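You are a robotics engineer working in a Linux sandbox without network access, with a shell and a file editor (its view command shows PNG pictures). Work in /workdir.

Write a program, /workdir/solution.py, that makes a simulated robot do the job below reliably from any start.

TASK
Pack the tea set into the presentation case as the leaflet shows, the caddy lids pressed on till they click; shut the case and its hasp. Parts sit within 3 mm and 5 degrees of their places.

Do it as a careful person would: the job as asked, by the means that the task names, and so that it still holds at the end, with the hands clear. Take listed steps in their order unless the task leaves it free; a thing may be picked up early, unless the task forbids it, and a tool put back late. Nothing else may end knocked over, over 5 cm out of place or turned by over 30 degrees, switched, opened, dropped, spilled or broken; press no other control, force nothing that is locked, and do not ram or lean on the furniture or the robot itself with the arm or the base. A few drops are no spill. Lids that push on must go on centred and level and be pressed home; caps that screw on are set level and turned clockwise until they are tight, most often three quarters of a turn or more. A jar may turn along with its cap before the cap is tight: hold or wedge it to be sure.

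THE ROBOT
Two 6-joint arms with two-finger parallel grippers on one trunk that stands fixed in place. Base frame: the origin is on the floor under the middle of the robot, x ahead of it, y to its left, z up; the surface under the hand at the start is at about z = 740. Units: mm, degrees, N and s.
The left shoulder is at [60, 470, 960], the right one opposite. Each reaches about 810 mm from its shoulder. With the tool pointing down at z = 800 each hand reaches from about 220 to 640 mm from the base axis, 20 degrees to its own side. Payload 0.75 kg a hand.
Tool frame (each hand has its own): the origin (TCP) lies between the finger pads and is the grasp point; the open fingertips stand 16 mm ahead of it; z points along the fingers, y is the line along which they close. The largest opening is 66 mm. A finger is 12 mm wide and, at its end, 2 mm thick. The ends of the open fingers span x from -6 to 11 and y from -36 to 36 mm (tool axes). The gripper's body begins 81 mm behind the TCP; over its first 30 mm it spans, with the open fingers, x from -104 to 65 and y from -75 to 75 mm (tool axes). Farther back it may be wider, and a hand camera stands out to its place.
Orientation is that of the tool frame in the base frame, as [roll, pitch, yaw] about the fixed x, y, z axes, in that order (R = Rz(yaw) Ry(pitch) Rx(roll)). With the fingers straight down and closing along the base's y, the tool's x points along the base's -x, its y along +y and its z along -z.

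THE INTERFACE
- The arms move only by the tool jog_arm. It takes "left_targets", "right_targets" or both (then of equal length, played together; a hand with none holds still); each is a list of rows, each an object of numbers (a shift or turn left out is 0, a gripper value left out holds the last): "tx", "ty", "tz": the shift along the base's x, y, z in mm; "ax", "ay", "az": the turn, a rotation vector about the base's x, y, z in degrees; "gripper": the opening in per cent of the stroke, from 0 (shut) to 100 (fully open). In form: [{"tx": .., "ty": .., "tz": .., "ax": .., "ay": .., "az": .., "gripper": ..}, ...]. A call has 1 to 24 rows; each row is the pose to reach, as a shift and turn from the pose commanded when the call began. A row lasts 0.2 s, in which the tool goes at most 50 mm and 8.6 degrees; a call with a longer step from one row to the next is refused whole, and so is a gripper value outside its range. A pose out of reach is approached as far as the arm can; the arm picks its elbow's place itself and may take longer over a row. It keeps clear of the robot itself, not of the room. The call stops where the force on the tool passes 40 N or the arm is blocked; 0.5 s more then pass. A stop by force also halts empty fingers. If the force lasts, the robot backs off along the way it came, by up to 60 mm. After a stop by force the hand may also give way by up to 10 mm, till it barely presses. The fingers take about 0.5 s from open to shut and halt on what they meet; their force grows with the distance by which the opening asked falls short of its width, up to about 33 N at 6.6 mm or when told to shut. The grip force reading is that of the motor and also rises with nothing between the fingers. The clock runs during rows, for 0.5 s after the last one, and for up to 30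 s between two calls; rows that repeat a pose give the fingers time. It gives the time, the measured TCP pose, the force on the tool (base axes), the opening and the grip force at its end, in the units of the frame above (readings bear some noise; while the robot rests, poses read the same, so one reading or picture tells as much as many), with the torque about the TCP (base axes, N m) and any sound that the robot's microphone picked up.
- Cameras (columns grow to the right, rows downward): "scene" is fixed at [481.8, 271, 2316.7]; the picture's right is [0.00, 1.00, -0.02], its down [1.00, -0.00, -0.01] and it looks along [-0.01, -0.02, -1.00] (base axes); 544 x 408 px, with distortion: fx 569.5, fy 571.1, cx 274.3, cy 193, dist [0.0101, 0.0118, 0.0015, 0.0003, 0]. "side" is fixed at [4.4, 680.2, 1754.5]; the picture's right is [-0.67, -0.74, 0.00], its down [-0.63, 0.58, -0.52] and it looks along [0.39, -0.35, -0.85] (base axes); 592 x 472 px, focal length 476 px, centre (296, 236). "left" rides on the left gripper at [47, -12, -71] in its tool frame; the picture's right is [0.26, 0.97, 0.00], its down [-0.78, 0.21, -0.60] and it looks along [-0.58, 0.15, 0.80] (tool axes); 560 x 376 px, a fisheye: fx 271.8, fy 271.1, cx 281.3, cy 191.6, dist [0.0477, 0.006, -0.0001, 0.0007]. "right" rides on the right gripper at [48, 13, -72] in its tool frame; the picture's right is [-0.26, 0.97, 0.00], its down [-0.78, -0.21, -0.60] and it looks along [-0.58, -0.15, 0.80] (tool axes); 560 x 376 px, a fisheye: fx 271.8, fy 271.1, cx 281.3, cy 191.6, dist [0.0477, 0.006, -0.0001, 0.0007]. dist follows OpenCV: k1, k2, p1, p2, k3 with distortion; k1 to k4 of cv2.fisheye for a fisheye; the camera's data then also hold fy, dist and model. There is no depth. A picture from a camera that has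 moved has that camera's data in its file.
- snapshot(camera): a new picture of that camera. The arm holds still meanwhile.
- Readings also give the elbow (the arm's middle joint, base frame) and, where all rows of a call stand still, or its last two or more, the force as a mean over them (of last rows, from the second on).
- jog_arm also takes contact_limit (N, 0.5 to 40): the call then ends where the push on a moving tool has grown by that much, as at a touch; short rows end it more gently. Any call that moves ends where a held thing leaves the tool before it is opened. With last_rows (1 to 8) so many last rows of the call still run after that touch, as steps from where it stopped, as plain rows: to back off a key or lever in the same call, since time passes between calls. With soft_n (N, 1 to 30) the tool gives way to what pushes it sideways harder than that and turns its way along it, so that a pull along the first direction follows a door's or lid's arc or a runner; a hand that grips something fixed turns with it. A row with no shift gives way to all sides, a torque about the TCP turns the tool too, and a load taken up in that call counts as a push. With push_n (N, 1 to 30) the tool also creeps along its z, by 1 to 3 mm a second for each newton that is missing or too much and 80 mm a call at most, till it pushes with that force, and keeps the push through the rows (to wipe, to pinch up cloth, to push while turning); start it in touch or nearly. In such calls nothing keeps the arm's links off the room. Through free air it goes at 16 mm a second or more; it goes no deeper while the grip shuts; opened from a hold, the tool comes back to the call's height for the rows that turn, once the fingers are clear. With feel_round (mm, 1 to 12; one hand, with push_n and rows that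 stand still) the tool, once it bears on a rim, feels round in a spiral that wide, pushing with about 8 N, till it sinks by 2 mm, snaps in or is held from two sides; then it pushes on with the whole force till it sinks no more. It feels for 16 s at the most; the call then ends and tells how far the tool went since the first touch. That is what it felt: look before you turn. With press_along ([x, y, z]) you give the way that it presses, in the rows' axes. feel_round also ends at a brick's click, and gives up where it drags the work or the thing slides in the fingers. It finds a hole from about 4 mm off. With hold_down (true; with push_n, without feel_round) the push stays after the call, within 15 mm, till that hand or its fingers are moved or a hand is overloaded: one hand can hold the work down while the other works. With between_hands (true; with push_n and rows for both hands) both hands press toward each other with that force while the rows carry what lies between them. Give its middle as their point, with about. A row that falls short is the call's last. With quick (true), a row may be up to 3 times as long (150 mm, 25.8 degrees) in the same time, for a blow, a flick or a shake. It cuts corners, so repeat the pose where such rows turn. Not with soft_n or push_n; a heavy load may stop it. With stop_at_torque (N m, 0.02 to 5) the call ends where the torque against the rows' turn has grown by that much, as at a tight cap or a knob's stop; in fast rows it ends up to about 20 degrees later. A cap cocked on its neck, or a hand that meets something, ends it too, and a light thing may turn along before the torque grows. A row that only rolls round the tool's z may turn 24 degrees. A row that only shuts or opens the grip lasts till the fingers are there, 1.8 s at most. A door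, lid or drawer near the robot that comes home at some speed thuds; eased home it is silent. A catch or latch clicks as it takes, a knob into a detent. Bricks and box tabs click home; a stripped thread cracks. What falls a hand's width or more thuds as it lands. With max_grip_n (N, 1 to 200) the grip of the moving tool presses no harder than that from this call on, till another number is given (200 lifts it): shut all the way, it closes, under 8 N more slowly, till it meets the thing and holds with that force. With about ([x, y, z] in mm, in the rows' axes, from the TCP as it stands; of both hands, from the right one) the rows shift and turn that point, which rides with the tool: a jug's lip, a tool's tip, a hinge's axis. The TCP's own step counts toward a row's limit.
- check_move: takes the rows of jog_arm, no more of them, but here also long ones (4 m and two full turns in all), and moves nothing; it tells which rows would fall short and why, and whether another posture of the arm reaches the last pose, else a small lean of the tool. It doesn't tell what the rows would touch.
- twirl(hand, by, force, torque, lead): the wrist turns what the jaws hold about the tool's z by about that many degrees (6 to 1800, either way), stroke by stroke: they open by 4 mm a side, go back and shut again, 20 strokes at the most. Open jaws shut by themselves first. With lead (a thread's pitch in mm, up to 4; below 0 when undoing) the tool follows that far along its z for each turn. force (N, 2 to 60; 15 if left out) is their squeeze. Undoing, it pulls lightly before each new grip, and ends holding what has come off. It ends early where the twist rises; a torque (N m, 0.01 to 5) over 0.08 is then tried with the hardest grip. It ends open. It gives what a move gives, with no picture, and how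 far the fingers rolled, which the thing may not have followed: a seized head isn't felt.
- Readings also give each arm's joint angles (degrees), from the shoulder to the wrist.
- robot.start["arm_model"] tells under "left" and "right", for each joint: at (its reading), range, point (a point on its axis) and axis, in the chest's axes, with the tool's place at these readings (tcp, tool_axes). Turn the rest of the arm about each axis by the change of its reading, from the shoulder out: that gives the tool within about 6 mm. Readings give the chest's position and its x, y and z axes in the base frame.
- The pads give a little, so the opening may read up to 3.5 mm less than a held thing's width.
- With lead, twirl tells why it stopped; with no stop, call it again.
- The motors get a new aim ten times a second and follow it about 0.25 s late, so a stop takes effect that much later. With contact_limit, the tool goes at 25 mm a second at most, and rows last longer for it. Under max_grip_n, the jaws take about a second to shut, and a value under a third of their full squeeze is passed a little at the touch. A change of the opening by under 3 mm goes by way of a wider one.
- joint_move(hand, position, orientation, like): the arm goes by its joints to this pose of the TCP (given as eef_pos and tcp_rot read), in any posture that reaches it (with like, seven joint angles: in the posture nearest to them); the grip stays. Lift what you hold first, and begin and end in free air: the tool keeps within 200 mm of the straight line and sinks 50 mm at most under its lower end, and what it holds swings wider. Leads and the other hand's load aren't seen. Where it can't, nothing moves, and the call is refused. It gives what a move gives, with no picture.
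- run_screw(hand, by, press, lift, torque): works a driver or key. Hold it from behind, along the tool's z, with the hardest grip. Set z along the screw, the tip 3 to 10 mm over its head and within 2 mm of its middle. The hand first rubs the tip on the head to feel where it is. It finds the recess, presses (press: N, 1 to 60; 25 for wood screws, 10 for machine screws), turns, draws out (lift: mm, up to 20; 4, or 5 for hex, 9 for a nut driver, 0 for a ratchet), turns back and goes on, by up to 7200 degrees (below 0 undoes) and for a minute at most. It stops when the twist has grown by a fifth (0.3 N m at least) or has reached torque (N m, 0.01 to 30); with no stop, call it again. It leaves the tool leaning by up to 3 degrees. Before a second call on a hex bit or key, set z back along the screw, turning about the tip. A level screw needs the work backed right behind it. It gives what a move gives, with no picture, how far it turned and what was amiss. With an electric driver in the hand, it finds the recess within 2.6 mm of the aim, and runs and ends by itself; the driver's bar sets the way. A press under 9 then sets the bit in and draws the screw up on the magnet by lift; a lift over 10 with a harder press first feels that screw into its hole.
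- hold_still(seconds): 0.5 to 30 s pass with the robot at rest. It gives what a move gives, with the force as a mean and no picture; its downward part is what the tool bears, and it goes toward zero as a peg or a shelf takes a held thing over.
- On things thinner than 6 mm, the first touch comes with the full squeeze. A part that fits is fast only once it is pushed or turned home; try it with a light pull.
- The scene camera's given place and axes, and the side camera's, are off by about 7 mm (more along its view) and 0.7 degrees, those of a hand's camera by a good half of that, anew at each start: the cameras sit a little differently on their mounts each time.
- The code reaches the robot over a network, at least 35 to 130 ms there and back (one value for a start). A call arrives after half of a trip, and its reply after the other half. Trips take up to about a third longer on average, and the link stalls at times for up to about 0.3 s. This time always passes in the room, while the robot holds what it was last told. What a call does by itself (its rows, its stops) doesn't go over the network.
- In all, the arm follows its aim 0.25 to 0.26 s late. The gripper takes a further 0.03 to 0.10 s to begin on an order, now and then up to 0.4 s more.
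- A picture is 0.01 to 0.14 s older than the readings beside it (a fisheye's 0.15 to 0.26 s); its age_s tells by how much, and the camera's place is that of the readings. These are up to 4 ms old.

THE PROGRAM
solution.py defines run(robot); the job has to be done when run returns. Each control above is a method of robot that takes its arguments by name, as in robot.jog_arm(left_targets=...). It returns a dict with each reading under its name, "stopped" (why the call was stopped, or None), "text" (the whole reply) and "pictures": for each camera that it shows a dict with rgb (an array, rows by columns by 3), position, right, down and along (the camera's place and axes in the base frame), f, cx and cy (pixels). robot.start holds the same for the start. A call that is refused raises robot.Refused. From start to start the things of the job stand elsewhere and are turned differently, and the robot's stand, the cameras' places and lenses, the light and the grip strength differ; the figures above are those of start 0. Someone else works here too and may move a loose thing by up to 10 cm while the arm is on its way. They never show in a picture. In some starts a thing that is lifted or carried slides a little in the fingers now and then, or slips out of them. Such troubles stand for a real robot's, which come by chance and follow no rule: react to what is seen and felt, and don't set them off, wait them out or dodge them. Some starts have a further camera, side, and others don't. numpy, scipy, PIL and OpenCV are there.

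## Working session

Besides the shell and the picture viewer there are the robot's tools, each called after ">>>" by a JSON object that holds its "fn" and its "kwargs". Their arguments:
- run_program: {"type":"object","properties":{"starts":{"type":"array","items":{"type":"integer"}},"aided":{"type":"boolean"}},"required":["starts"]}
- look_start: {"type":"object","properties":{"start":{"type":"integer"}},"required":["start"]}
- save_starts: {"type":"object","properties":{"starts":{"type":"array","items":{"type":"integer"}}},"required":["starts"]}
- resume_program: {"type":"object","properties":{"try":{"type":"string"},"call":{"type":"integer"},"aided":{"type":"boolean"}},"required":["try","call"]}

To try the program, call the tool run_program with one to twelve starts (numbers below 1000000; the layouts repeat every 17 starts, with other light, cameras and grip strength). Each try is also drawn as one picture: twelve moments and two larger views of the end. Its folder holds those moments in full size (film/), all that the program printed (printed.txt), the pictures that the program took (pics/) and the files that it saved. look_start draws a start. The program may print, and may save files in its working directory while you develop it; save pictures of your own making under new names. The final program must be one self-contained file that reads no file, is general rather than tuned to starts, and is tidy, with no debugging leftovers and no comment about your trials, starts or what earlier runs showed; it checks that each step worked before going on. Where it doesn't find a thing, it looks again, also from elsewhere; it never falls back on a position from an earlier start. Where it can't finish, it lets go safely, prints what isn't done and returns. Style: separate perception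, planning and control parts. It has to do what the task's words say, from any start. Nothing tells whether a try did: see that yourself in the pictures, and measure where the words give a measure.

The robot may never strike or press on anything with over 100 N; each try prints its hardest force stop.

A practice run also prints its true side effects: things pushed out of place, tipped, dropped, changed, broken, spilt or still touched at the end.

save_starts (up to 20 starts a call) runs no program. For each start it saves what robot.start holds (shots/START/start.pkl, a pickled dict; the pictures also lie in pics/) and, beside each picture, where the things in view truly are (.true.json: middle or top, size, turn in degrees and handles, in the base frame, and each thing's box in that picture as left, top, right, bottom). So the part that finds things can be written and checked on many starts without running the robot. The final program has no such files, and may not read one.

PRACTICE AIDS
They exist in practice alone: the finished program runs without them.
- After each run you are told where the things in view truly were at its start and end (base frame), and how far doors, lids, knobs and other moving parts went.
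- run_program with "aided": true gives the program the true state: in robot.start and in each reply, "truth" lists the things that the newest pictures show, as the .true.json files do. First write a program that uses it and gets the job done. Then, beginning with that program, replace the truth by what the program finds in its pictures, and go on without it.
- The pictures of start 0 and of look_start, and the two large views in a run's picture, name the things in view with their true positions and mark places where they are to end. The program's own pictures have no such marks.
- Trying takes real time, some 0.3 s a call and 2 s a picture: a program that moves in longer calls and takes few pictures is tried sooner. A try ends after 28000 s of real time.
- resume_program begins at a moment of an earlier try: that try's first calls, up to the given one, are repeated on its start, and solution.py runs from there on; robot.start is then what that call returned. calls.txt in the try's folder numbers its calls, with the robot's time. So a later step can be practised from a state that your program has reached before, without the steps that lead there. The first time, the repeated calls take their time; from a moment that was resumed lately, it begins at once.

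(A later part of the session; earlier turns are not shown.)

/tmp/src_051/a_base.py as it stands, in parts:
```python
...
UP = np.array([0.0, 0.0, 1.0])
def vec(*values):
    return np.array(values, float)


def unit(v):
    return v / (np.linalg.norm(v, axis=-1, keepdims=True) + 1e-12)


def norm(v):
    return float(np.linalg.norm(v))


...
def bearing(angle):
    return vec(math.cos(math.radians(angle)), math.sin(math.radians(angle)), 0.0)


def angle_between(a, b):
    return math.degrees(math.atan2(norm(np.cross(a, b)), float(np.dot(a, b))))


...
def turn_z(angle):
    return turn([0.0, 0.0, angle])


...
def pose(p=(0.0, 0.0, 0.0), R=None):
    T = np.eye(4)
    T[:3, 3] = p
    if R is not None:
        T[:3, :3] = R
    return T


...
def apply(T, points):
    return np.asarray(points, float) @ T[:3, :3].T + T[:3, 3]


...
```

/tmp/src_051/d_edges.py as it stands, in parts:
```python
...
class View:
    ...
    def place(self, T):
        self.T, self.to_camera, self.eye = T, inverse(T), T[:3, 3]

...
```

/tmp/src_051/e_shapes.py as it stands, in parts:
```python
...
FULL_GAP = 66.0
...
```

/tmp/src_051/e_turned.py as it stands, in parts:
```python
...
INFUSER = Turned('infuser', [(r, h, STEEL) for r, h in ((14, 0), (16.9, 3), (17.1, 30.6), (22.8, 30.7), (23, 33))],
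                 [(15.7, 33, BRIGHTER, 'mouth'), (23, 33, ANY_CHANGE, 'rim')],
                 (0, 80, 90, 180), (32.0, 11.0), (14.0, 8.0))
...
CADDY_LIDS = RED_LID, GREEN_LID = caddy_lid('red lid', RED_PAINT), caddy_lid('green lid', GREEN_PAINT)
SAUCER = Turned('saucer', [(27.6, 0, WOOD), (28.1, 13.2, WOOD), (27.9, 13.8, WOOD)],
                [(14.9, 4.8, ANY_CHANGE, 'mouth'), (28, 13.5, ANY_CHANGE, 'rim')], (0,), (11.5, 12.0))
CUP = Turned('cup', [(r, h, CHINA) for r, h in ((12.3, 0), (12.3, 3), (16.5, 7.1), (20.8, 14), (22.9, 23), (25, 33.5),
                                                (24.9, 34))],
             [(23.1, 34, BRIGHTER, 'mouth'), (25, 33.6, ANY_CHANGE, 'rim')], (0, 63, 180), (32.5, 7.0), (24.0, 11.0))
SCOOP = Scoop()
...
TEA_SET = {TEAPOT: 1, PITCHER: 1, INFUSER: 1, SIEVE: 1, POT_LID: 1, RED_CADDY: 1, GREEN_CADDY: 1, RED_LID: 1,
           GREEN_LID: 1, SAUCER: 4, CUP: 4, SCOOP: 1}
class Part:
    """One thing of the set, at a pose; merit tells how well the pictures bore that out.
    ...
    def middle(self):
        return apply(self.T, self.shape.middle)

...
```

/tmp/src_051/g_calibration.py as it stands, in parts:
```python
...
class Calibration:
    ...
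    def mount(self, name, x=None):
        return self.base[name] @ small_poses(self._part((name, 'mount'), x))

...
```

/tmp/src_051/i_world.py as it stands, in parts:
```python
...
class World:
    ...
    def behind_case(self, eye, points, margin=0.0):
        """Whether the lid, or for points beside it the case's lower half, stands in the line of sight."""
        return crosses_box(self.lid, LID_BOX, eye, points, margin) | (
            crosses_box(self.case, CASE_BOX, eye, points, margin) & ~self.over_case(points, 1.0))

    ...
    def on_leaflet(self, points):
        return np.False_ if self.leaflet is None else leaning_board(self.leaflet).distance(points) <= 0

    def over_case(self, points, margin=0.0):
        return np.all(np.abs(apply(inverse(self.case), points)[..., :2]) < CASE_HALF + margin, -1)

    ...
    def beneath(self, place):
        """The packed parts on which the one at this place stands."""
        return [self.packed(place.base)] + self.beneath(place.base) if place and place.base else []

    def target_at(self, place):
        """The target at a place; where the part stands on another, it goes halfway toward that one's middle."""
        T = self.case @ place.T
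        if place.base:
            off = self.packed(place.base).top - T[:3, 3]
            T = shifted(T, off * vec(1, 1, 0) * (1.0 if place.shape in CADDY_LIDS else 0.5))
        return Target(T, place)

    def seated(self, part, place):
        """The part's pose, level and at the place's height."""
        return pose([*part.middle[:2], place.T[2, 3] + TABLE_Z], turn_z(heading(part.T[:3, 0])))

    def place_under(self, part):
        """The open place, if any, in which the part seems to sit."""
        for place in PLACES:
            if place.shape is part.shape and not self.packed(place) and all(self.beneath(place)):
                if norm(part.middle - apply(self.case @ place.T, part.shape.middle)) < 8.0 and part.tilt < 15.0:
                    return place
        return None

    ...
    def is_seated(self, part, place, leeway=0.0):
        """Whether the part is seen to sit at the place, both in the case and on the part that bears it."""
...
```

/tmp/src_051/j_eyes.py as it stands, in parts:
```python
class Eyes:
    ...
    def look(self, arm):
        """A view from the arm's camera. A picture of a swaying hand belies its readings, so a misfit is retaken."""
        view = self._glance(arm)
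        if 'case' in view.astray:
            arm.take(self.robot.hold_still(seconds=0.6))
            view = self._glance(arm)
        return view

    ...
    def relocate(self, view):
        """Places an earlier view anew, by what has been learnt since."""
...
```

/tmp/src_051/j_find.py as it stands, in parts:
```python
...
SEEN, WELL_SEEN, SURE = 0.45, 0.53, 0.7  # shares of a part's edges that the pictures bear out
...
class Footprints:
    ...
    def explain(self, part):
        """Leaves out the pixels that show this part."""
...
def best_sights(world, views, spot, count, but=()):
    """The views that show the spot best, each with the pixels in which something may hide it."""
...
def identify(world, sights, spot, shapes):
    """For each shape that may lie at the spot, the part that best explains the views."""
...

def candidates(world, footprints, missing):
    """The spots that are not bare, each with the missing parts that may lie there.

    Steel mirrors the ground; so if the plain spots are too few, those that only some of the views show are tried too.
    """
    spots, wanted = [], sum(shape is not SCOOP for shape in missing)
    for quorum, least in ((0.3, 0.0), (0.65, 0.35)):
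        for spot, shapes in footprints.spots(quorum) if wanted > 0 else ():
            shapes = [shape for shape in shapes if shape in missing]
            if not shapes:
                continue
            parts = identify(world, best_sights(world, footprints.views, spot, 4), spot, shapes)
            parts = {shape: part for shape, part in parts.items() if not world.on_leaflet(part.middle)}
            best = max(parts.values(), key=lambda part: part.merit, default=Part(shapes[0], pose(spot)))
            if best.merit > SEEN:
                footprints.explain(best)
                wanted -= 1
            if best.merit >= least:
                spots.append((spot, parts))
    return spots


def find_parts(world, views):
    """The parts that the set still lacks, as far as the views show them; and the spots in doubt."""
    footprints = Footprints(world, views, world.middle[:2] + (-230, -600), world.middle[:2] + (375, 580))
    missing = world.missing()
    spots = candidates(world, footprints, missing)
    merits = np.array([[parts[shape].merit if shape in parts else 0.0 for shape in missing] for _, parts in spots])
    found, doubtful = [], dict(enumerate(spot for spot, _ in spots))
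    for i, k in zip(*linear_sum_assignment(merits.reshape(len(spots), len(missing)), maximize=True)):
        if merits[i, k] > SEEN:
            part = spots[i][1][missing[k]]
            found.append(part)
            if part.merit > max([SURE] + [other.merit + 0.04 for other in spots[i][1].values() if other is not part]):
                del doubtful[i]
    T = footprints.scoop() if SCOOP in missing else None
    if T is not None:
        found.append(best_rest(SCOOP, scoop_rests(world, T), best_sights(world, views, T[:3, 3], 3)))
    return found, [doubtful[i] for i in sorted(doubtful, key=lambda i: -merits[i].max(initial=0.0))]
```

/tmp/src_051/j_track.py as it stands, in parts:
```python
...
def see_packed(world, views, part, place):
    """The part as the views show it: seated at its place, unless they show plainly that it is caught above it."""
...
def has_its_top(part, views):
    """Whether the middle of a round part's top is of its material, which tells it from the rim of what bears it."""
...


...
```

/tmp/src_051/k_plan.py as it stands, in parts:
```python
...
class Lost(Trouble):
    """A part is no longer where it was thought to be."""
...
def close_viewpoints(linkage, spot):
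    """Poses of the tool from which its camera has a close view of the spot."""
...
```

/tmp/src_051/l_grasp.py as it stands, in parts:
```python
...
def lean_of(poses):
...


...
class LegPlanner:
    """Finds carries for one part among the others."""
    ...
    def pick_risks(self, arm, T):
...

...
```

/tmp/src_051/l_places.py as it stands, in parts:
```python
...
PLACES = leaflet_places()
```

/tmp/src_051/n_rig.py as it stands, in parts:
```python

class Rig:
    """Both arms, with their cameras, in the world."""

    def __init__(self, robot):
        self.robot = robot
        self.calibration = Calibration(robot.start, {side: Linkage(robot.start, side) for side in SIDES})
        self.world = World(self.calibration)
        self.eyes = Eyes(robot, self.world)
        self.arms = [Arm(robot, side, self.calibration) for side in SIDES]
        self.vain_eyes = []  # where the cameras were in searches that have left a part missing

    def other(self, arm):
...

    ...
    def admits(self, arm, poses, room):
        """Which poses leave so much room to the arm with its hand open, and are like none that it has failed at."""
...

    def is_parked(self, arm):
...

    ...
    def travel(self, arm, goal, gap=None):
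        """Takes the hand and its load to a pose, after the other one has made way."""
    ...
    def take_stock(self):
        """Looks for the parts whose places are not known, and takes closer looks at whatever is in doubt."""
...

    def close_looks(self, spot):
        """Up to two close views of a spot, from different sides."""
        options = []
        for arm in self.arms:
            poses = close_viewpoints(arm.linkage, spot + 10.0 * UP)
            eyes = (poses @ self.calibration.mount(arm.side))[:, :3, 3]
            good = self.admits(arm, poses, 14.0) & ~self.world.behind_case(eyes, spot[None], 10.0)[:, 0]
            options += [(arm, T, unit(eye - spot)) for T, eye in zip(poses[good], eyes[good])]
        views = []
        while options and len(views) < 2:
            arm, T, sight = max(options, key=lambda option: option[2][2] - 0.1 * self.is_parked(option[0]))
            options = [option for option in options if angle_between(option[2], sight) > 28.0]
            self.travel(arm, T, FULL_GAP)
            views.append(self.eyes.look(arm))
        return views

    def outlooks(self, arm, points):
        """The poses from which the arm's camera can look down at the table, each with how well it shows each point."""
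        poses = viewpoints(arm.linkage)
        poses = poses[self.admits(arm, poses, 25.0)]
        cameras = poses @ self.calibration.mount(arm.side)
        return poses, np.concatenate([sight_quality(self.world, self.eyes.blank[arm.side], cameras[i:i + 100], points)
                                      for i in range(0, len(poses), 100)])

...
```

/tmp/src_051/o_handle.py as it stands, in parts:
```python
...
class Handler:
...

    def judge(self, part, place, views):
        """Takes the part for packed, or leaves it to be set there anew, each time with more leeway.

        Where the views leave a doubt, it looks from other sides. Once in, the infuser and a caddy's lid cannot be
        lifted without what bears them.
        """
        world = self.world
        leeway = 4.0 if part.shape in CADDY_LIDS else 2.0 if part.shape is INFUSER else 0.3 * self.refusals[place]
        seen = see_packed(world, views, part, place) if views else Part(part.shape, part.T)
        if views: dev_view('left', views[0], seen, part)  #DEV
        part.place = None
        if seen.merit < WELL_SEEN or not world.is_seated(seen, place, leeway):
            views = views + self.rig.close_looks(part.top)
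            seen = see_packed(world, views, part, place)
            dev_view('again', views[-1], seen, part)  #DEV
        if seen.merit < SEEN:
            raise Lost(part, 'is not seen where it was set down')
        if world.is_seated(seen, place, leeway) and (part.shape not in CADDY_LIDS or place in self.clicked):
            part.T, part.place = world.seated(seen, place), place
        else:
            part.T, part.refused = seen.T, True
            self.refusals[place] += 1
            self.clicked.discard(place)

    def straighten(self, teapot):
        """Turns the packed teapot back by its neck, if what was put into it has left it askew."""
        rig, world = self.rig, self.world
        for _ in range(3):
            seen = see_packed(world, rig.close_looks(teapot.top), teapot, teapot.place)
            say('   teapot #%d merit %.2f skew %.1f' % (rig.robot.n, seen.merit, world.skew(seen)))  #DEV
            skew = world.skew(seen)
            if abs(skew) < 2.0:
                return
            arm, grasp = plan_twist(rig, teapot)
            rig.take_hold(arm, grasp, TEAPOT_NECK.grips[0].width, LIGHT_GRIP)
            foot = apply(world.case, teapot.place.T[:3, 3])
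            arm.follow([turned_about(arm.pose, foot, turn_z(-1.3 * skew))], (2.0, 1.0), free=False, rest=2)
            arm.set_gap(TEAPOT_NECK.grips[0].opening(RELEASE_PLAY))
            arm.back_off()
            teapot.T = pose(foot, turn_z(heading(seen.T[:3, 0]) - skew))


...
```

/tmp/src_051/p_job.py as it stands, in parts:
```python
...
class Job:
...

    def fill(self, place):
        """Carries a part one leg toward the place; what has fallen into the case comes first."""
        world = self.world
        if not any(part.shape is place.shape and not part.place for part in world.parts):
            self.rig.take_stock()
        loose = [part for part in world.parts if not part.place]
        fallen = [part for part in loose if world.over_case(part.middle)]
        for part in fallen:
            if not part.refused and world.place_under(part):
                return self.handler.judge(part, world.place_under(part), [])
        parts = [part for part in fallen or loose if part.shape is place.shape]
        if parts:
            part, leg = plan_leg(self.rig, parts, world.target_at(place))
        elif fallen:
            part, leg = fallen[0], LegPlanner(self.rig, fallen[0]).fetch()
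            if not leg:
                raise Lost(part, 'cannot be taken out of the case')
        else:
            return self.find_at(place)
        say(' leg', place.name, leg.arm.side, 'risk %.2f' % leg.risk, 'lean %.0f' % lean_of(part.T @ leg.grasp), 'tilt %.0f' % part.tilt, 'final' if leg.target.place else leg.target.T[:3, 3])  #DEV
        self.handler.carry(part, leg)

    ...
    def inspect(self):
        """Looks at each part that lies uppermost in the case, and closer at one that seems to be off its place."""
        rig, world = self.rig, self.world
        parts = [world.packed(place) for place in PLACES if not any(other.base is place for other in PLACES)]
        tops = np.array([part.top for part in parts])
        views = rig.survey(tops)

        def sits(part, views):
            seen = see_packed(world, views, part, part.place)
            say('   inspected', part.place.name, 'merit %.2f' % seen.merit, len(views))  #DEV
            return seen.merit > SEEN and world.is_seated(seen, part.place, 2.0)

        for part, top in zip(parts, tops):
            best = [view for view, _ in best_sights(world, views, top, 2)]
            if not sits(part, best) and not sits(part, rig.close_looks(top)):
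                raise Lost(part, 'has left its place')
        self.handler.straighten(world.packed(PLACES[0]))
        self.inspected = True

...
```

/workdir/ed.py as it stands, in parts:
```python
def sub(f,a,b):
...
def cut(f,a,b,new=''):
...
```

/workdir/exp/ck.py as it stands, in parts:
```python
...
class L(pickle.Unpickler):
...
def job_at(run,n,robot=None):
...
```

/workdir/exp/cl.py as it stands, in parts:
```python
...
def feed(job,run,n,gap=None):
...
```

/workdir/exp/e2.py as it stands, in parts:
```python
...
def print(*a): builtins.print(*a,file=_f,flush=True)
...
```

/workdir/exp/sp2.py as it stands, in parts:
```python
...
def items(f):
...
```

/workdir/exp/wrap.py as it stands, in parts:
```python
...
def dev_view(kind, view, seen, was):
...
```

View /workdir/v/a.png

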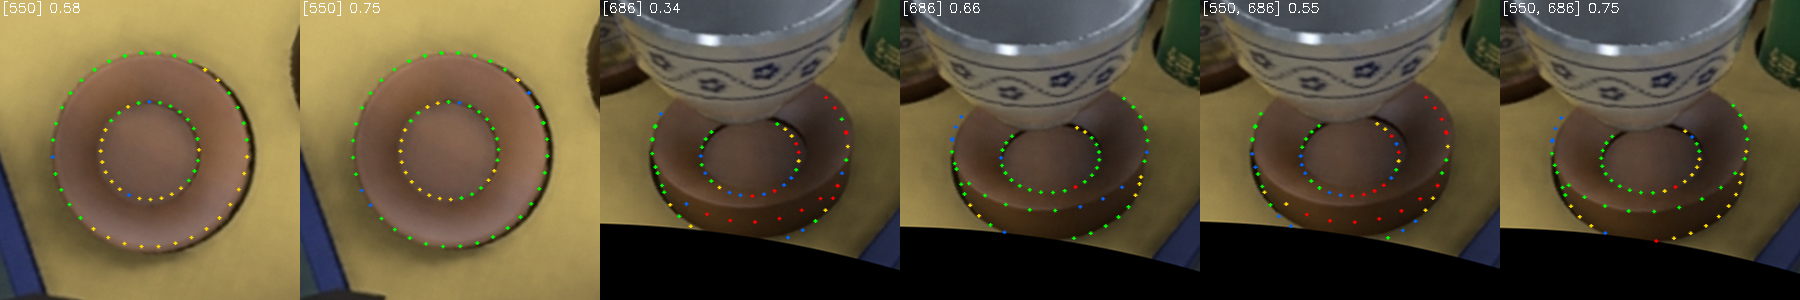

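```bash
cd /workdir && cat ed.py && sed -n '209,239p' src/e_turned.py && sed -n '1,297p' src/l_grasp.py
```

```text
def sub(f,a,b):
    f='/workdir/'+f; s=open(f).read(); assert s.count(a)==1,(f,a,s.count(a)); open(f,'w').write(s.replace(a,b))
def cut(f,a,b,new=''):
    "replace from marker a up to (not including) marker b (None: end of file)"
    f='/workdir/'+f; s=open(f).read(); assert s.count(a)==1,(f,a,s.count(a)); i=s.index(a); j=len(s) if b is None else s.index(b,i+1); open(f,'w').write(s[:i]+new+s[j:])
def add(f,t): open('/workdir/'+f,'a').write(t)
TEAPOT_NECK = Turned('teapot', [(23, 0, CHINA), (23, 10.3, CHINA), (6.5, 15.4, KNOB), (6.5, 25, KNOB)],
                     [], (0,), (6.0, 12.5))

TEA_SET = {TEAPOT: 1, PITCHER: 1, INFUSER: 1, SIEVE: 1, POT_LID: 1, RED_CADDY: 1, GREEN_CADDY: 1, RED_LID: 1,
           GREEN_LID: 1, SAUCER: 4, CUP: 4, SCOOP: 1}


class Part:
    """One thing of the set, at a pose; merit tells how well the pictures bore that out.

    place is where it is packed; refused tells whether it has been found sitting badly at one.
    """

    def __init__(self, shape, T, merit=0.0):
        self.shape, self.T, self.merit, self.place, self.refused = shape, T, merit, None, False
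        self.grip = shape.grips[-1 if self.tilt > UPSIDE_DOWN else 0]

    @property
    def middle(self):
        return apply(self.T, self.shape.middle)

    @property
    def top(self):
        return apply(self.T, UP * self.shape.height)

    @property
    def tilt(self):
        return angle_between(self.T[:3, 2], UP)

    def hulls(self):
        return [apply(self.T, hull) for hull in self.shape.hulls]

# ======================================================================
# Planning: grasps, and the legs by which a part gets to its place
# ======================================================================

HOVER, LIFT, OPEN_PLAY, RELEASE_PLAY = 62.0, 22.0, 14.0, 7.0
RISKY = 4.0
SHARP_FEET = {RED_CADDY: 8.0, GREEN_CADDY: 8.0, RED_LID: 8.0, GREEN_LID: 8.0, POT_LID: 8.0, SAUCER: 6.0, SCOOP: 3.0}


def ring_grasps(part, leans):
    """The tool's poses in the part's frame, by lean and by azimuth; the fingers close across the part's axis."""
    pad = pose(-vec(PAD_X, 0.0, part.grip.depth))
    return np.array([[pose([x, 0.0, part.grip.height], tool_axes(azimuth, lean)) @ pad
                      for x, azimuth in part.shape.holds] for lean in leans])


def lean_of(poses):
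    return np.degrees(np.arccos(np.clip(-poses[..., 2, 2], -1, 1)))


def backed_off(poses, distance):
    """The poses drawn back along their axes; those that lean much are righted on the way, to keep the wrist bent."""
    righting = np.maximum(lean_of(poses) - 42.0, 0.0)[..., None] * min(distance / HOVER, 1.0)
    turns = small_poses(np.concatenate([0 * poses[..., :3, 2], unit(np.cross(UP, poses[..., :3, 2])) * righting], -1))
    righted = turns @ poses
    righted[..., :3, 3] = poses[..., :3, 3] - distance * righted[..., :3, 2]
    return righted


def facing(shape, T, linkage):
    """The same pose, but a round part is turned about its axis to face the way it leans, or away from the shoulder."""
    if not shape.round:
        return T
    way = -UP if 0.98 > abs(T[2, 2]) else bearing(linkage.azimuth(T[:3, 3]))
    return T @ pose(R=turn_z(heading(way @ T[:3, :3])))


def pose_risks(arm, poses, gap, ground, others, dip, lift=0.0):
    """How risky each pose is for taking or leaving a part, coming along the tool's axis; inf where it will not do.

    The fingers may reach so far (dip) into the ground; with the part, the tool also gets so far (lift) above the pose.
    """
    linkage, shape, poses = arm.linkage, poses.shape[:-2], poses.reshape(-1, 4, 4)
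    angles, spare = linkage.solve(poses)
    lean = lean_of(poses)
    keep = np.flatnonzero((spare > 1.0) & (lean < 63.0))
    elbows = angles[:, 2].copy()
    for nearby in (pose(lift * UP) @ poses[keep], backed_off(poses[keep], HOVER)):
        elbows[keep] = np.minimum(elbows[keep], linkage.solve(nearby)[0][:, 2])
    keep = keep[elbows[keep] > linkage.bend + 7.0]
    balls = hand_balls(gap)
    tips = balls[:, 2] > 10.0
    depth, room = np.zeros(len(poses)), np.full(len(poses), FAR)
    depth[keep] = np.minimum(arm_room(linkage, poses[keep], balls[tips], ground), 0.0)
    keep = keep[depth[keep] > -dip]
    for distance, solids, where in ((dip, ground, ~tips), (0.0, others, slice(None)), (18.0, others, slice(None)),
                                    (40.0, others, slice(None)), (HOVER, ground + others, slice(None))):
        if len(keep):
            clear = arm_room(linkage, backed_off(poses[keep], distance), balls[where], solids)
            room[keep] = np.minimum(room[keep], clear + 8.0 * (solids is ground))
            keep = keep[clear > (0.0 if solids is ground else 1.5)]
    merits = (np.minimum(room, 12.0) + 1.5 * depth - 0.12 * lean - 0.002 * lean ** 2 + 0.25 * np.minimum(spare, 22.0)
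              - 0.3 * np.maximum(32.0 - elbows, 0.0) - 0.012 * np.abs(angles[:, 5]))
    for T in arm.shunned:
        merits -= 10.0 * are_alike(poses, T)
    risks = np.full(len(poses), np.inf)
    risks[keep] = np.exp(-merits[keep] / 6.0)
    return risks.reshape(shape)


class Target:
    """Where a part is to be set down: on the ground, or at its place in the case."""

    def __init__(self, T, place=None):
        self.T, self.place = T, place
        self.entry, self.sunk = (place.entry, place.sunk) if place else (0.0, 0.0)

    def poses(self, shape, linkage):
        """The target's pose, in each of the turns about the upright that will do."""
        turns = [0.0, 180.0] if shape is SCOOP else [0.0]
        if shape.round and self.T[2, 2] > 0.5:
            turns = np.arange(0, 360, 15.0) + linkage.azimuth(self.T[:3, 3]) - heading(self.T[:3, 0])
        return np.array([turned_about(self.T, self.T[:3, 3], turn_z(angle)) for angle in turns])


class Leg:
    """One carry: the arm, its grasp, and where the part is set down."""

    def __init__(self, risk, arm, grasp, target):
        self.risk, self.arm, self.grasp, self.target = risk, arm, grasp, target


def safest(legs):
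    return min((leg for leg in legs if leg), key=lambda leg: leg.risk, default=None)


class LegPlanner:
    """Finds carries for one part among the others."""

    def __init__(self, rig, part, but=(), case=None):
        """The parts in but are left out, and the case may be taken to stand at another pose."""
        world = rig.world
        self.rig, self.world, self.part, self.shape = rig, world, part, part.shape
        self.ground = world.grounds(case)
        self.obstacles = world.furniture() + world.case_solids(case)[1:] + world.part_solids([part, *but])
        self.others = {arm: self.obstacles + [rig.parked_hand(rig.other(arm))] for arm in rig.arms}
        self.leans = np.arange(-100, 101, 10) if is_lying(part.T) else np.r_[-55:-44:5, -40:41:10, 45:56:5]
        self.grasps = ring_grasps(part, self.leans + 180 * (part.tilt > UPSIDE_DOWN))
        self.known = {}

    def can_take(self):
        return any(self.pick_risks(arm, self.part.T).min() < RISKY for arm in self.rig.arms)

    def pick_risks(self, arm, T):
        key = arm, T.tobytes()
            poses = facing(self.shape, T, arm.linkage) @ self.grasps
            gap = self.part.grip.opening(OPEN_PLAY)
            self.known[key] = pose_risks(arm, poses, gap, self.ground, self.others[arm], 1.0, LIFT)

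    def place_risks(self, arm, target, grasps, dip=5.0):
        """Risks and poses of the tool, for each of the target's turns and each grasp."""
        poses = target.poses(self.shape, arm.linkage)[:, None] @ grasps
        others = [solid for solid in self.others[arm] if solid.distance(apply(solid.to_own, target.T[:3, 3])) > 1.0]
        gap = self.part.grip.opening(RELEASE_PLAY)
        return pose_risks(arm, poses, gap, self.ground, others, dip, target.entry + LIFT), poses

    def arrival_risks(self, arm, target):
        """For each grasp, the risk of the best way to set the part down."""
        key = arm, target
            alike = self.shape.round and target.T[2, 2] > 0.999
            grasps = self.grasps[:, :1] if alike else self.grasps
            risks = self.place_risks(arm, target, grasps.reshape(-1, 4, 4))[0].min(0).reshape(grasps.shape[:2])
            self.known[key] = risks * (2.0 if target.place else 1.0)

    def leg(self, T, target):
        """The best single carry from the pose T to the target, or None."""
        legs, leaning = [], 0.002 * np.abs(self.leans)[:, None] * (T[2, 2] > 0.8)
        for arm in self.rig.arms:
            if max(arm.linkage.distance(T[:3, 3]), arm.linkage.distance(target.T[:3, 3])) < 775.0:
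                risks = self.pick_risks(arm, T)
                if np.isfinite(risks).any():
                    risks = risks + self.arrival_risks(arm, target) + leaning
                if np.isfinite(risks).any():
                    spun = inverse(T) @ facing(self.shape, T, arm.linkage)
                    grasp = spun @ self.grasps[np.unravel_index(risks.argmin(), risks.shape)]
                    rest = target if target.place else Target(target.T @ inverse(spun))
                    legs.append(Leg(risks.min() + 0.04 * self.rig.is_parked(arm), arm, grasp, rest))
        return safest(legs)

    def free_spots(self, cost, count, keep_out=None):
        """Level spots with room around them, back from the table's edge, the cheapest first and some way apart."""
        world, radius = self.world, min(self.shape.span, 28.0)
        grid = np.meshgrid(np.arange(-176, 260, 8.0), np.arange(-520, 520, 12.0), [0.0])
        points = world.middle + np.stack(grid, -1).reshape(-1, 3)
        points[:, 2] = world.ground(points)
        ring = Edges.circle(np.zeros(3), radius + 4.0, ANY_CHANGE, 8).point
        around = points[:, None] + ring
        level = np.all(world.ground(around) == points[:, 2:], 1) & world.in_work_area(around).all(1)
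        points = points[level & ~world.over_case(points)]
        column = points[:, None] + UP * vec(6, 20, 40, 70)[:, None]
        room = room_of(column, radius, self.obstacles + world.case_solids())
        toward_edge = np.maximum(world.edge + 110.0 - points[:, 0], 0.0)
        costs = cost(points) - 2.0 * np.minimum(room, 30.0) + 0.025 * toward_edge ** 2
        costs[room < 8.0] = np.inf
        if keep_out is not None:
            costs[keep_out(points, self.shape.span)] = np.inf
        spots = []
        while len(spots) < count and np.isfinite(costs.min()):
            spots.append(points[costs.argmin()])
            costs[np.linalg.norm(points - spots[-1], axis=1) < 55.0] = np.inf
        return spots

    def rests(self, spot, tilt, azimuth):
        """Targets on the ground at the spot, with the part tilted by so much, in the turns that differ."""
        turns = [0.0] if self.shape.round and tilt < 45 else np.arange(0, 180 if self.shape is SCOOP else 360, 45.0)
        solids = self.obstacles + ([] if self.world.over_case(spot) else self.world.case_solids())
        for yaw in turns:
            T = pose(spot, turn_z(azimuth + yaw) @ turn([0.0, tilt, 0.0]))
            if tilt > 45:
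                T = shifted(T, (spot - apply(T, self.shape.middle)) * vec(1, 1, 0))
            T = self.world.dropped(self.shape, T)
            points = apply(T, np.vstack(self.shape.hulls))
            low = points[points[:, 2] < spot[2] + 12.0]
            if (np.all(self.world.ground(low) == spot[2]) and self.world.in_work_area(low - vec(8, 0, 0)).all()
                    and room_of(points[None], 0.0, solids)[0] > 5.0):
                yield Target(T)

    def by_way_of(self, relay, target):
        """The first of two legs, with the risk of both."""
        second = self.leg(relay.T, target)
        first = second and self.leg(self.part.T, relay)
        return first and Leg(first.risk + second.risk + 0.25, first.arm, first.grasp, first.target)

    def nearest_linkage(self, T):
        return min((arm.linkage for arm in self.rig.arms), key=lambda linkage: linkage.distance(T[:3, 3]))

    def plan(self, target):
        """The first leg of the best way to the target, straight there or by way of a free spot; or None.

        A part that has to change hands may also be set down on the case's insert.
        """
        if self.part.tilt > UPSIDE_DOWN:
            return self.fetch()
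        best = self.leg(self.part.T, target)
        ends = [self.nearest_linkage(T).shoulder for T in (self.part.T, target.T)]

        def stretch(points):
            return np.max([np.abs(np.linalg.norm((points - end)[:, :2], axis=1) - 400.0) for end in ends], 0)

        if not best or best.risk > 0.9:
            spots = self.free_spots(stretch, 6)
            if self.shape.round and ends[0] is not ends[1]:
                spots[2:2] = apply(self.world.case, INSERT_FLATS)
            for number, spot in enumerate(spots):
                best = safest([best] + [self.by_way_of(relay, target) for relay in self.rests(spot, 0.0, 0.0)])
                if best and best.risk < 1.0 + number:
                    break
        return best or self.fetch()

    def way_down(self, arm):
        """A free spot on which the arm can set down the part as it holds it, as nearly upright as can be."""
        here, grasp, linkage = self.part.T[:3, 3], inverse(arm.hold)[None], arm.linkage
        rests = []
        for spot in self.free_spots(lambda points: np.linalg.norm(points - here, axis=1), 8):
            rests += [rest for tilt in (0.0, 18.0) for rest in self.rests(spot, tilt, linkage.azimuth(spot))]
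            for lean in (-30.0, 0.0, 25.0, 50.0):
                R = tool_axes(linkage.azimuth(spot), lean) @ arm.hold[:3, :3]
                rests.append(Target(self.world.dropped(self.shape, pose(spot - R @ self.shape.middle, R))))
        for rest in sorted(rests, key=lambda rest: -round(rest.T[2, 2], 3)):
            if self.place_risks(arm, rest, grasp)[0].min() < 3.0:
                return rest
        raise Trouble('no spot is found to set down the %s' % self.shape.name)

    def fetch(self, keep_out=None):
        """A leg that takes the part to where its arm works best, upright or else lying handily; or None."""
        T, linkage = self.part.T, self.nearest_linkage(self.part.T)

        def cost(points):
            reach = np.linalg.norm((points - linkage.shoulder)[:, :2], axis=1)
            return np.abs(reach - 420.0) + 0.2 * np.linalg.norm(points - T[:3, 3], axis=1)

        spots = self.free_spots(cost, 5, keep_out)
        inverted, tilts = self.part.tilt > UPSIDE_DOWN, [0.0]
        if self.part.tilt > 35:
            tilts = [100.0, 85.0] if inverted else [0.0, 18.0] + [tilt for tilt in self.shape.tilts if tilt % 180]
        for tilt in tilts:
            best = None
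            for spot in spots:
                righted = Target(self.world.dropped(self.shape, pose(spot, turn([0.0, 18.0, 0.0]))))
                legs = [self.by_way_of(rest, righted) if tilt > 45 and not inverted else self.leg(T, rest)
                        for rest in self.rests(spot, tilt, linkage.azimuth(spot))]
                best = safest([best] + legs)
                if best and best.risk < 0.5:
                    break
            if best:
                return best
        return None


def plan_leg(rig, parts, target):
    """One of the parts with its next leg toward the target; or a neighbour that hinders it, with a leg aside."""
    plans = []
    for part in sorted(parts, key=lambda part: norm(part.middle - target.T[:3, 3])):
        leg = LegPlanner(rig, part).plan(target)
        if leg and leg.risk < RISKY:
            return part, leg
        plans += [(part, leg)] if leg else []
    for part in parts:
        if not LegPlanner(rig, part).can_take():
            near = [other for other in rig.world.parts
                    if not other.place and 0.0 < norm(other.middle - part.middle) < 160.0]
            near.sort(key=lambda other: norm(other.middle - part.middle))
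            for but in [[other] for other in near] + [near[:count] for count in range(2, len(near) + 1)]:
                leg = LegPlanner(rig, part, but).can_take() and LegPlanner(rig, but[0]).fetch(
                    lambda points, radius: np.linalg.norm(points - part.middle, axis=1) < 150.0)
                if leg:
                    return but[0], leg
    if not plans:
        raise Lost(parts[0], 'cannot be taken as it lies')
    return min(plans, key=lambda plan: plan[1].risk)


def plan_twist(rig, teapot):
    """The arm and its grasp, in the case's frame, that take the packed teapot by its neck."""
    stack = [part for part in rig.world.parts if norm((part.middle - teapot.middle)[:2]) < 15.0]
    neck = Part(TEAPOT_NECK, rig.world.case @ teapot.place.T @ pose(UP * TEAPOT.profile[-2, 1]))
    leg = LegPlanner(rig, neck, stack).leg(neck.T, Target(neck.T))
    if not leg:
        raise Trouble('no way is found to turn the teapot')
    return leg.arm, inverse(rig.world.case) @ neck.T @ leg.grasp
```

```bash
cd /workdir && cat > /tmp/e.py <<'EOF'
import sys; sys.path.insert(0,'/workdir')
from ed import *
# slanting looks
cut('src/n_rig.py','    def close_looks(self, spot):','    def outlooks(','''    def close_looks(self, spot, slants=(0.0, SLANTING)):
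        """Close views of a spot from different sides, as nearly as can be at these angles from the upright."""
        options = []
        for arm in self.arms:
            poses = close_viewpoints(arm.linkage, spot + 10.0 * UP)
            eyes = (poses @ self.calibration.mount(arm.side))[:, :3, 3]
            good = self.admits(arm, poses, 14.0) & ~self.world.behind_case(eyes, spot[None], 10.0)[:, 0]
            options += [(arm, T, unit(eye - spot)) for T, eye in zip(poses[good], eyes[good])]
        views = []
        for slant in slants:
            costs = [abs(angle_between(sight, UP) - slant) + 15.0 * self.is_parked(arm) + 0.1 * lean_of(T)
                     for arm, T, sight in options]
            if options:
                arm, T, sight = options[np.argmin(costs)]
                options = [option for option in options if angle_between(option[2], sight) > 28.0]
                self.travel(arm, T, FULL_GAP)
                views.append(self.eyes.look(arm))
        return views

''')
sub('src/n_rig.py','''

class Rig:''','''

SLANTING = 46.0  # degrees from the upright at which a view shows a part's tilt well


class Rig:''')
cut('src/o_handle.py','    def judge(self, part, place, views):','    def straighten(','''    def judge(self, part, place, views):
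        """Takes the part for packed, or leaves it to be set there anew, each time with more leeway.

        Where the views leave a doubt, it looks from other sides. Once in, the infuser and a caddy's lid cannot be
        lifted without what bears them. That a saucer is caught on the rim of its well does not show from above.
        """
        world = self.world
        leeway = 4.0 if part.shape in CADDY_LIDS else 2.0 if part.shape is INFUSER else 0.3 * self.refusals[place]
        if part.shape is SAUCER and views and angle_between(views[0].eye - part.top, UP) < SLANTING - 8.0:
            views = views + self.rig.close_looks(part.top, [SLANTING])
        seen = see_packed(world, views, part, place) if views else Part(part.shape, part.T)
        if views: dev_view('left', views[-1], seen, part)  #DEV
        part.place = None
        raised = seen.T[2, 3] - world.seated(seen, place)[2, 3]
        if seen.merit < WELL_SEEN or raised > 2.0 or not world.is_seated(seen, place, leeway):
            views = views + self.rig.close_looks(part.top)
            seen = see_packed(world, views, part, place)
            dev_view('again', views[-1], seen, part)  #DEV
        if seen.merit < SEEN:
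            raise Lost(part, 'is not seen where it was set down')
        if world.is_seated(seen, place, leeway) and (part.shape not in CADDY_LIDS or place in self.clicked):
            part.T, part.place = world.seated(seen, place), place
        else:
            part.T = seen.T
            self.refuse(part, place)

    def refuse(self, part, place):
        """Notes that the part sits badly at the place. A cup that keeps leaning casts doubt on its saucer."""
        part.refused = True
        self.refusals[place] += 1
        self.clicked.discard(place)
        if part.shape is CUP and part.tilt > 3.5 and self.refusals[place] == 2:
            saucer = self.world.packed(place.base)
            saucer.place, saucer.refused = None, False

''')
# fill: uppermost first, base first
cut('src/p_job.py','    def fill(self, place):','        for part in fallen:','''    def fill(self, place):
        """Carries a part one leg toward the place; what lies loose in the case comes first, from the top down."""
        world = self.world
        if not all(world.beneath(place)):
            return self.fill(place.base)
        if not any(part.shape is place.shape and not part.place for part in world.parts):
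            self.rig.take_stock()
        loose = [part for part in world.parts if not part.place]
        fallen = [part for part in loose if world.over_case(part.middle)]
        fallen = [part for part in fallen if not any(other.is_over(part) for other in fallen)]
''')
sub('src/e_turned.py','''    def hulls(self):
        return [apply(self.T, hull)''','''    def is_over(self, other):
        return norm((self.middle - other.middle)[:2]) < 25.0 and self.middle[2] > other.middle[2]

    def hulls(self):
        return [apply(self.T, hull)''')
sub('src/p_job.py','''        parts = [world.packed(place) for place in PLACES if not any(other.base is place for other in PLACES)]
''','''        parts = world.uppermost()
''')
sub('src/i_world.py','''    def target_at(self, place):''','''    def uppermost(self):
        """The packed parts that bear no other."""
        packed = [part for part in self.parts if part.place]
        return [part for part in packed if not any(other.place.base is part.place for other in packed)]

    def target_at(self, place):''')
cut('src/j_find.py','def candidates(world, footprints, missing):','def find_parts(','''def covered_spots(world, views):
    """Gives the tops of the packed parts that the views do not show as they should, each with what may lie on it."""
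    for part in world.uppermost():
        best = [view for view, _ in best_sights(world, views, part.top, 2)]
        if not any(other.is_over(part) for other in world.parts):
            if not has_its_top(part, best) or see_packed(world, best, part, part.place).merit < SEEN:
                yield part.top, [shape for shape in TEA_SET if shape is not SCOOP]


def candidates(world, footprints, missing):
    """The spots that are not bare, each with the missing parts that may lie there.

    If the plain spots are too few, it tries on top of the packed parts, and, since steel mirrors the ground,
    where only some of the views show anything.
    """
    spots, wanted = [], sum(shape is not SCOOP for shape in missing)
    for source, least in ((footprints.spots(0.3), 0.0), (covered_spots(world, footprints.views), WELL_SEEN),
                          (footprints.spots(0.65), 0.35)):
        for spot, shapes in source if wanted > 0 else ():
            shapes = [shape for shape in shapes if shape in missing]
            if not shapes:
                continue
            parts = identify(world, best_sights(world, footprints.views, spot, 4), spot, shapes)
            parts = {shape: part for shape, part in parts.items() if world.has_room_for(part)}
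            best = max(parts.values(), key=lambda part: part.merit, default=Part(shapes[0], pose(spot)))
            if best.merit > max(SEEN, least):
                footprints.explain(best)
                wanted -= 1
            if best.merit >= least:
                spots.append((spot, parts))
    return spots


''')
sub('src/i_world.py','''    def over_case(self, points, margin=0.0):''','''    def has_room_for(self, part):
        """Whether a newly seen part is neither printed on the leaflet nor where a packed one is."""
        return not (self.on_leaflet(part.middle)
                    or any(other.place and norm(other.middle - part.middle) < 7.0 for other in self.parts))

    def over_case(self, points, margin=0.0):''')
EOF
python3 /tmp/e.py && cat sol.py | head -8 && cat > exp/t.py <<'EOF'
from cl import *
import time
run='052_start125'
job=job_at(run,465); W=job.world
print([ (p.shape.name,p.place.name) for p in W.parts])
V=[feed(job,run,n,66) for n in (516,518,520,522,524,526,528,531,533,535,537,539)]
for v in V: job.rig.eyes.relocate(v)
for part in W.uppermost():
    best=[v for v,_ in best_sights(W,V,part.top,2)]
    print(part.place.name,has_its_top(part,best),'%.2f'%see_packed(W,best,part,part.place).merit)
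t=time.time(); found,doubt=find_parts(W,V); print(time.time()-t)
for p in found: print(p.shape.name,p.middle,p.tilt,p.merit,getattr(W.place_under(p),'name',None))
print(doubt)
EOF
./build >/dev/null; ./py exp/t.py | grep -v "{"
```

```text
import glob as _glob
for _n in sorted(_glob.glob('/workdir/src/*.py')):
    exec(compile(open(_n).read(), _n, 'exec'), globals())
[('teapot', 'teapot'), ('pitcher', 'pitcher'), ('infuser', 'infuser'), ('sieve', 'sieve'), ('teapot lid', 'teapot lid'), ('red caddy', 'red caddy'), ('green caddy', 'green caddy'), ('red lid', 'red lid'), ('green lid', 'green lid'), ('saucer', 'saucer 1'), ('saucer', 'saucer 2'), ('saucer', 'saucer 3'), ('saucer', 'saucer 4'), ('cup', 'cup 1')]
sieve True 0.77
teapot lid True 0.88
red lid True 0.70
green lid True 0.71
saucer 2 True 0.82
saucer 3 False 0.29
saucer 4 True 0.78
cup 1 True 0.78
2.7262139320373535
cup [ 721.2 -197.   757. ] 0.0004274301970069921 0.7321132627458707 None
cup [449.5 101.7 792.7] 0.9141200690750638 0.7696344740112446 cup 3
scoop [ 484.8 -365.6  752.3] 4.489680943479431 0.8236163971639822 None
[array([ 350.4, -300.4,  755. ]), array([860.4, 254.6, 747. ])]
```

```bash
cd /workdir && sed -n '1,99p' src/b_arm.py && cat > exp/t.py <<'EOF'
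from cl import *
job=job_at('052_start125',465); W=job.world; rig=job.rig; arm=rig.arms[1]
print(arm.linkage.shoulder, arm.linkage.bend, arm.linkage.limits.T)
for shape in (CUP,SAUCER,SCOOP):
  for d in range(700,790,5):
    p=arm.linkage.shoulder*vec(1,1,0)+d*bearing(12)+740*UP
    part=Part(shape,pose(p,turn_z(12))); L=LegPlanner(rig,part); r=L.pick_risks(arm,part.T); i=np.unravel_index(r.argmin(),r.shape)
    print(shape.name,d,'%.2f'%r.min(),L.leans[i[0]], end=' | ')
  print()
EOF
./py exp/t.py
```

```text
# ======================================================================
# The arm's geometry
# ======================================================================

SIDES = ('left', 'right')
REAL_JOINTS = [0, 1, 3, 4, 5, 6]


def spin(axis, angles):
    """Rotation matrices about the y (1) or z (2) axis for an array of angles."""
    c, s = np.cos(np.radians(angles)), np.sin(np.radians(angles))
    R = np.zeros(np.shape(angles) + (3, 3))
    i, j = (axis + 1) % 3, (axis + 2) % 3
    R[..., axis, axis] = 1.0
    R[..., i, i], R[..., i, j], R[..., j, i], R[..., j, j] = c, -s, s, c
    return R


class Linkage:
    """Kinematics of one arm. Its angles are waist, shoulder, elbow, forearm roll, wrist pitch and tool roll."""
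    errors = np.zeros(6)  # how far the joints truly stand beyond what their motors read

    def __init__(self, start, side):
        model = start['arm_model'][side]
        point, at = np.array(model['point'], float), np.array(model['at'], float)
        self.side = side
        self.shoulder = point[1] + np.round(np.array(start['chest position'], float) / 5) * 5
        upper = point[3] - point[1]
        self.upper = norm(upper)
        self.bend = angle_between(upper, UP) * np.sign(upper[0]) - at[1]
        self.fore = norm(point[5] - point[3])
        self.hand = norm(np.array(model['tcp']) - point[5])
        mirror = np.sign(model['axis'][0][2])
        self.signs = vec(mirror, 1, 1, mirror, 1, mirror)
        self.limits = np.sort(np.array(model['range'], float)[REAL_JOINTS] * self.signs[:, None], 1)

    def angles(self, reading):
        return np.array(reading[self.side + '_joint angles'], float)[REAL_JOINTS] * self.signs

    def frames(self, a):
        """Elbow, wrist, the forearm's axes and the tool's pose."""
        waist = spin(2, a[..., 0])
        elbow = self.shoulder + (waist @ spin(1, a[..., 1] + self.bend))[..., 2] * self.upper
        fore = waist @ spin(1, a[..., 1] + a[..., 2]) @ spin(2, a[..., 3])
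        wrist = elbow + fore[..., 2] * self.fore
        T = np.zeros(a.shape[:-1] + (4, 4))
        T[..., :3, :3] = fore @ spin(1, a[..., 4]) @ spin(2, a[..., 5])
        T[..., :3, 3] = wrist + T[..., :3, 2] * self.hand
        T[..., 3, 3] = 1.0
        return elbow, wrist, fore, T

    def tool(self, a):
        return self.frames(a)[3]

    def balls(self, a):
        """For each row of angles, the middles of balls round the elbow's housing and the forearm; and their radii."""
        elbow, wrist = self.frames(a)[:2]
        waist = spin(2, a[:, 0])
        knee = self.shoulder + (waist @ spin(1, a[:, 1]))[..., 2] * self.upper * math.cos(math.radians(self.bend))
        forearm = elbow[:, None] + vec(0.0, 0.15, 0.35, 0.52, 0.68, 0.85)[:, None] * (wrist - elbow)[:, None]
        housing, across = np.hstack([knee[:, None], forearm[:, :2]]), 28.0 * waist[:, None, :, 1]
        return np.hstack([housing - across, housing + across, forearm[:, 2:]]), np.repeat([26.0, 34.0, 45.0], [6, 2, 2])

    def loads(self, a):
        """How gravity loads each joint, in units of what it bears with its link level."""
        elbow, _, fore, T = self.frames(a)
        across = spin(2, a[..., 0])[..., 1]
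        hand = np.cross(T[..., :3, 2], -UP)
        forearm = np.cross(fore[..., 2], -UP) + 0.4 * hand
        upper = np.cross(unit(elbow - self.shoulder), -UP) + 0.7 * forearm
        moments = [0 * hand, upper * across, forearm * across, hand * fore[..., 2], hand * fore[..., 1], 0 * hand]
        return np.stack(moments, -1).sum(-2)

    def solve(self, T):
        """Angles for the poses, and how many millimetres of reach or degrees of travel each leaves to spare."""
        d = T[..., :3, 3] - T[..., :3, 2] * self.hand - self.shoulder
        out, span = np.hypot(d[..., 0], d[..., 1]), np.linalg.norm(d, axis=-1)
        u, f = self.upper, self.fore
        lift = np.degrees(np.arccos(np.clip((u * u + span ** 2 - f * f) / (2 * u * span), -1, 1)))
        fold = np.degrees(np.arccos(np.clip((span ** 2 - u * u - f * f) / (2 * u * f), -1, 1)))
        waist = np.degrees(np.arctan2(d[..., 1], d[..., 0]))
        shoulder = np.degrees(np.arctan2(out, d[..., 2])) - lift - self.bend
        elbow = fold + self.bend
        W = np.swapaxes(spin(2, waist) @ spin(1, shoulder + elbow), -1, -2) @ T[..., :3, :3]
        a = np.stack([waist, shoulder, elbow,
                      np.degrees(np.arctan2(W[..., 1, 2], W[..., 0, 2])),
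                      np.degrees(np.arccos(np.clip(W[..., 2, 2], -1, 1))),
                      np.degrees(np.arctan2(W[..., 2, 1], -W[..., 2, 0]))], -1)
        travel = np.minimum(a - self.errors - self.limits[:, 0], self.limits[:, 1] - a + self.errors) - 0.5
        spare = np.minimum.reduce([u + f - span, 1.5 * travel.min(-1), a[..., 4] - 6.0,
                                   110.0 - np.abs(a[..., 3])])
        return a, spare

    def azimuth(self, point):
        return heading(point - self.shoulder)

    def distance(self, point):
        return norm((point - self.shoulder)[:2])

[  60. -470.  960.] 11.223946177443343 [[-175. -104.    2. -175. -105. -175.]
 [ 175.   70.  178.  175.  126.  175.]]
cup 700 0.31 40 | cup 705 0.34 40 | cup 710 0.38 40 | cup 715 0.42 40 | cup 720 0.47 40 | cup 725 0.54 45 | cup 730 0.60 45 | cup 735 0.74 50 | cup 740 0.98 55 | cup 745 inf -55 | cup 750 inf -55 | cup 755 inf -55 | cup 760 inf -55 | cup 765 inf -55 | cup 770 inf -55 | cup 775 inf -55 | cup 780 inf -55 | cup 785 inf -55 | 
saucer 700 0.34 40 | saucer 705 0.37 40 | saucer 710 0.40 40 | saucer 715 0.44 40 | saucer 720 0.53 45 | saucer 725 0.58 45 | saucer 730 0.73 50 | saucer 735 0.80 50 | saucer 740 1.30 55 | saucer 745 inf -55 | saucer 750 inf -55 | saucer 755 inf -55 | saucer 760 inf -55 | saucer 765 inf -55 | saucer 770 inf -55 | saucer 775 inf -55 | saucer 780 inf -55 | saucer 785 inf -55 | 
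scoop 700 0.24 30 | scoop 705 0.27 30 | scoop 710 0.30 30 | scoop 715 0.33 40 | scoop 720 0.35 40 | scoop 725 0.39 40 | scoop 730 0.43 40 | scoop 735 0.47 40 | scoop 740 0.56 45 | scoop 745 0.61 45 | scoop 750 0.77 50 | scoop 755 1.18 55 | scoop 760 inf -55 | scoop 765 inf -55 | scoop 770 inf -55 | scoop 775 inf -55 | scoop 780 inf -55 | scoop 785 inf -55 | 
```

>>> {"fn": "save_starts", "kwargs": {"starts": [116,118,122]}}

```text
shots/116: start.pkl, pics/000_scene.true.json, pics/000_right.true.json, pics/000_left.true.json, pics/000_side.true.json
shots/118: start.pkl, pics/000_scene.true.json, pics/000_right.true.json, pics/000_left.true.json, pics/000_side.true.json
shots/122: start.pkl, pics/000_scene.true.json, pics/000_right.true.json, pics/000_left.true.json, pics/000_side.true.json
```

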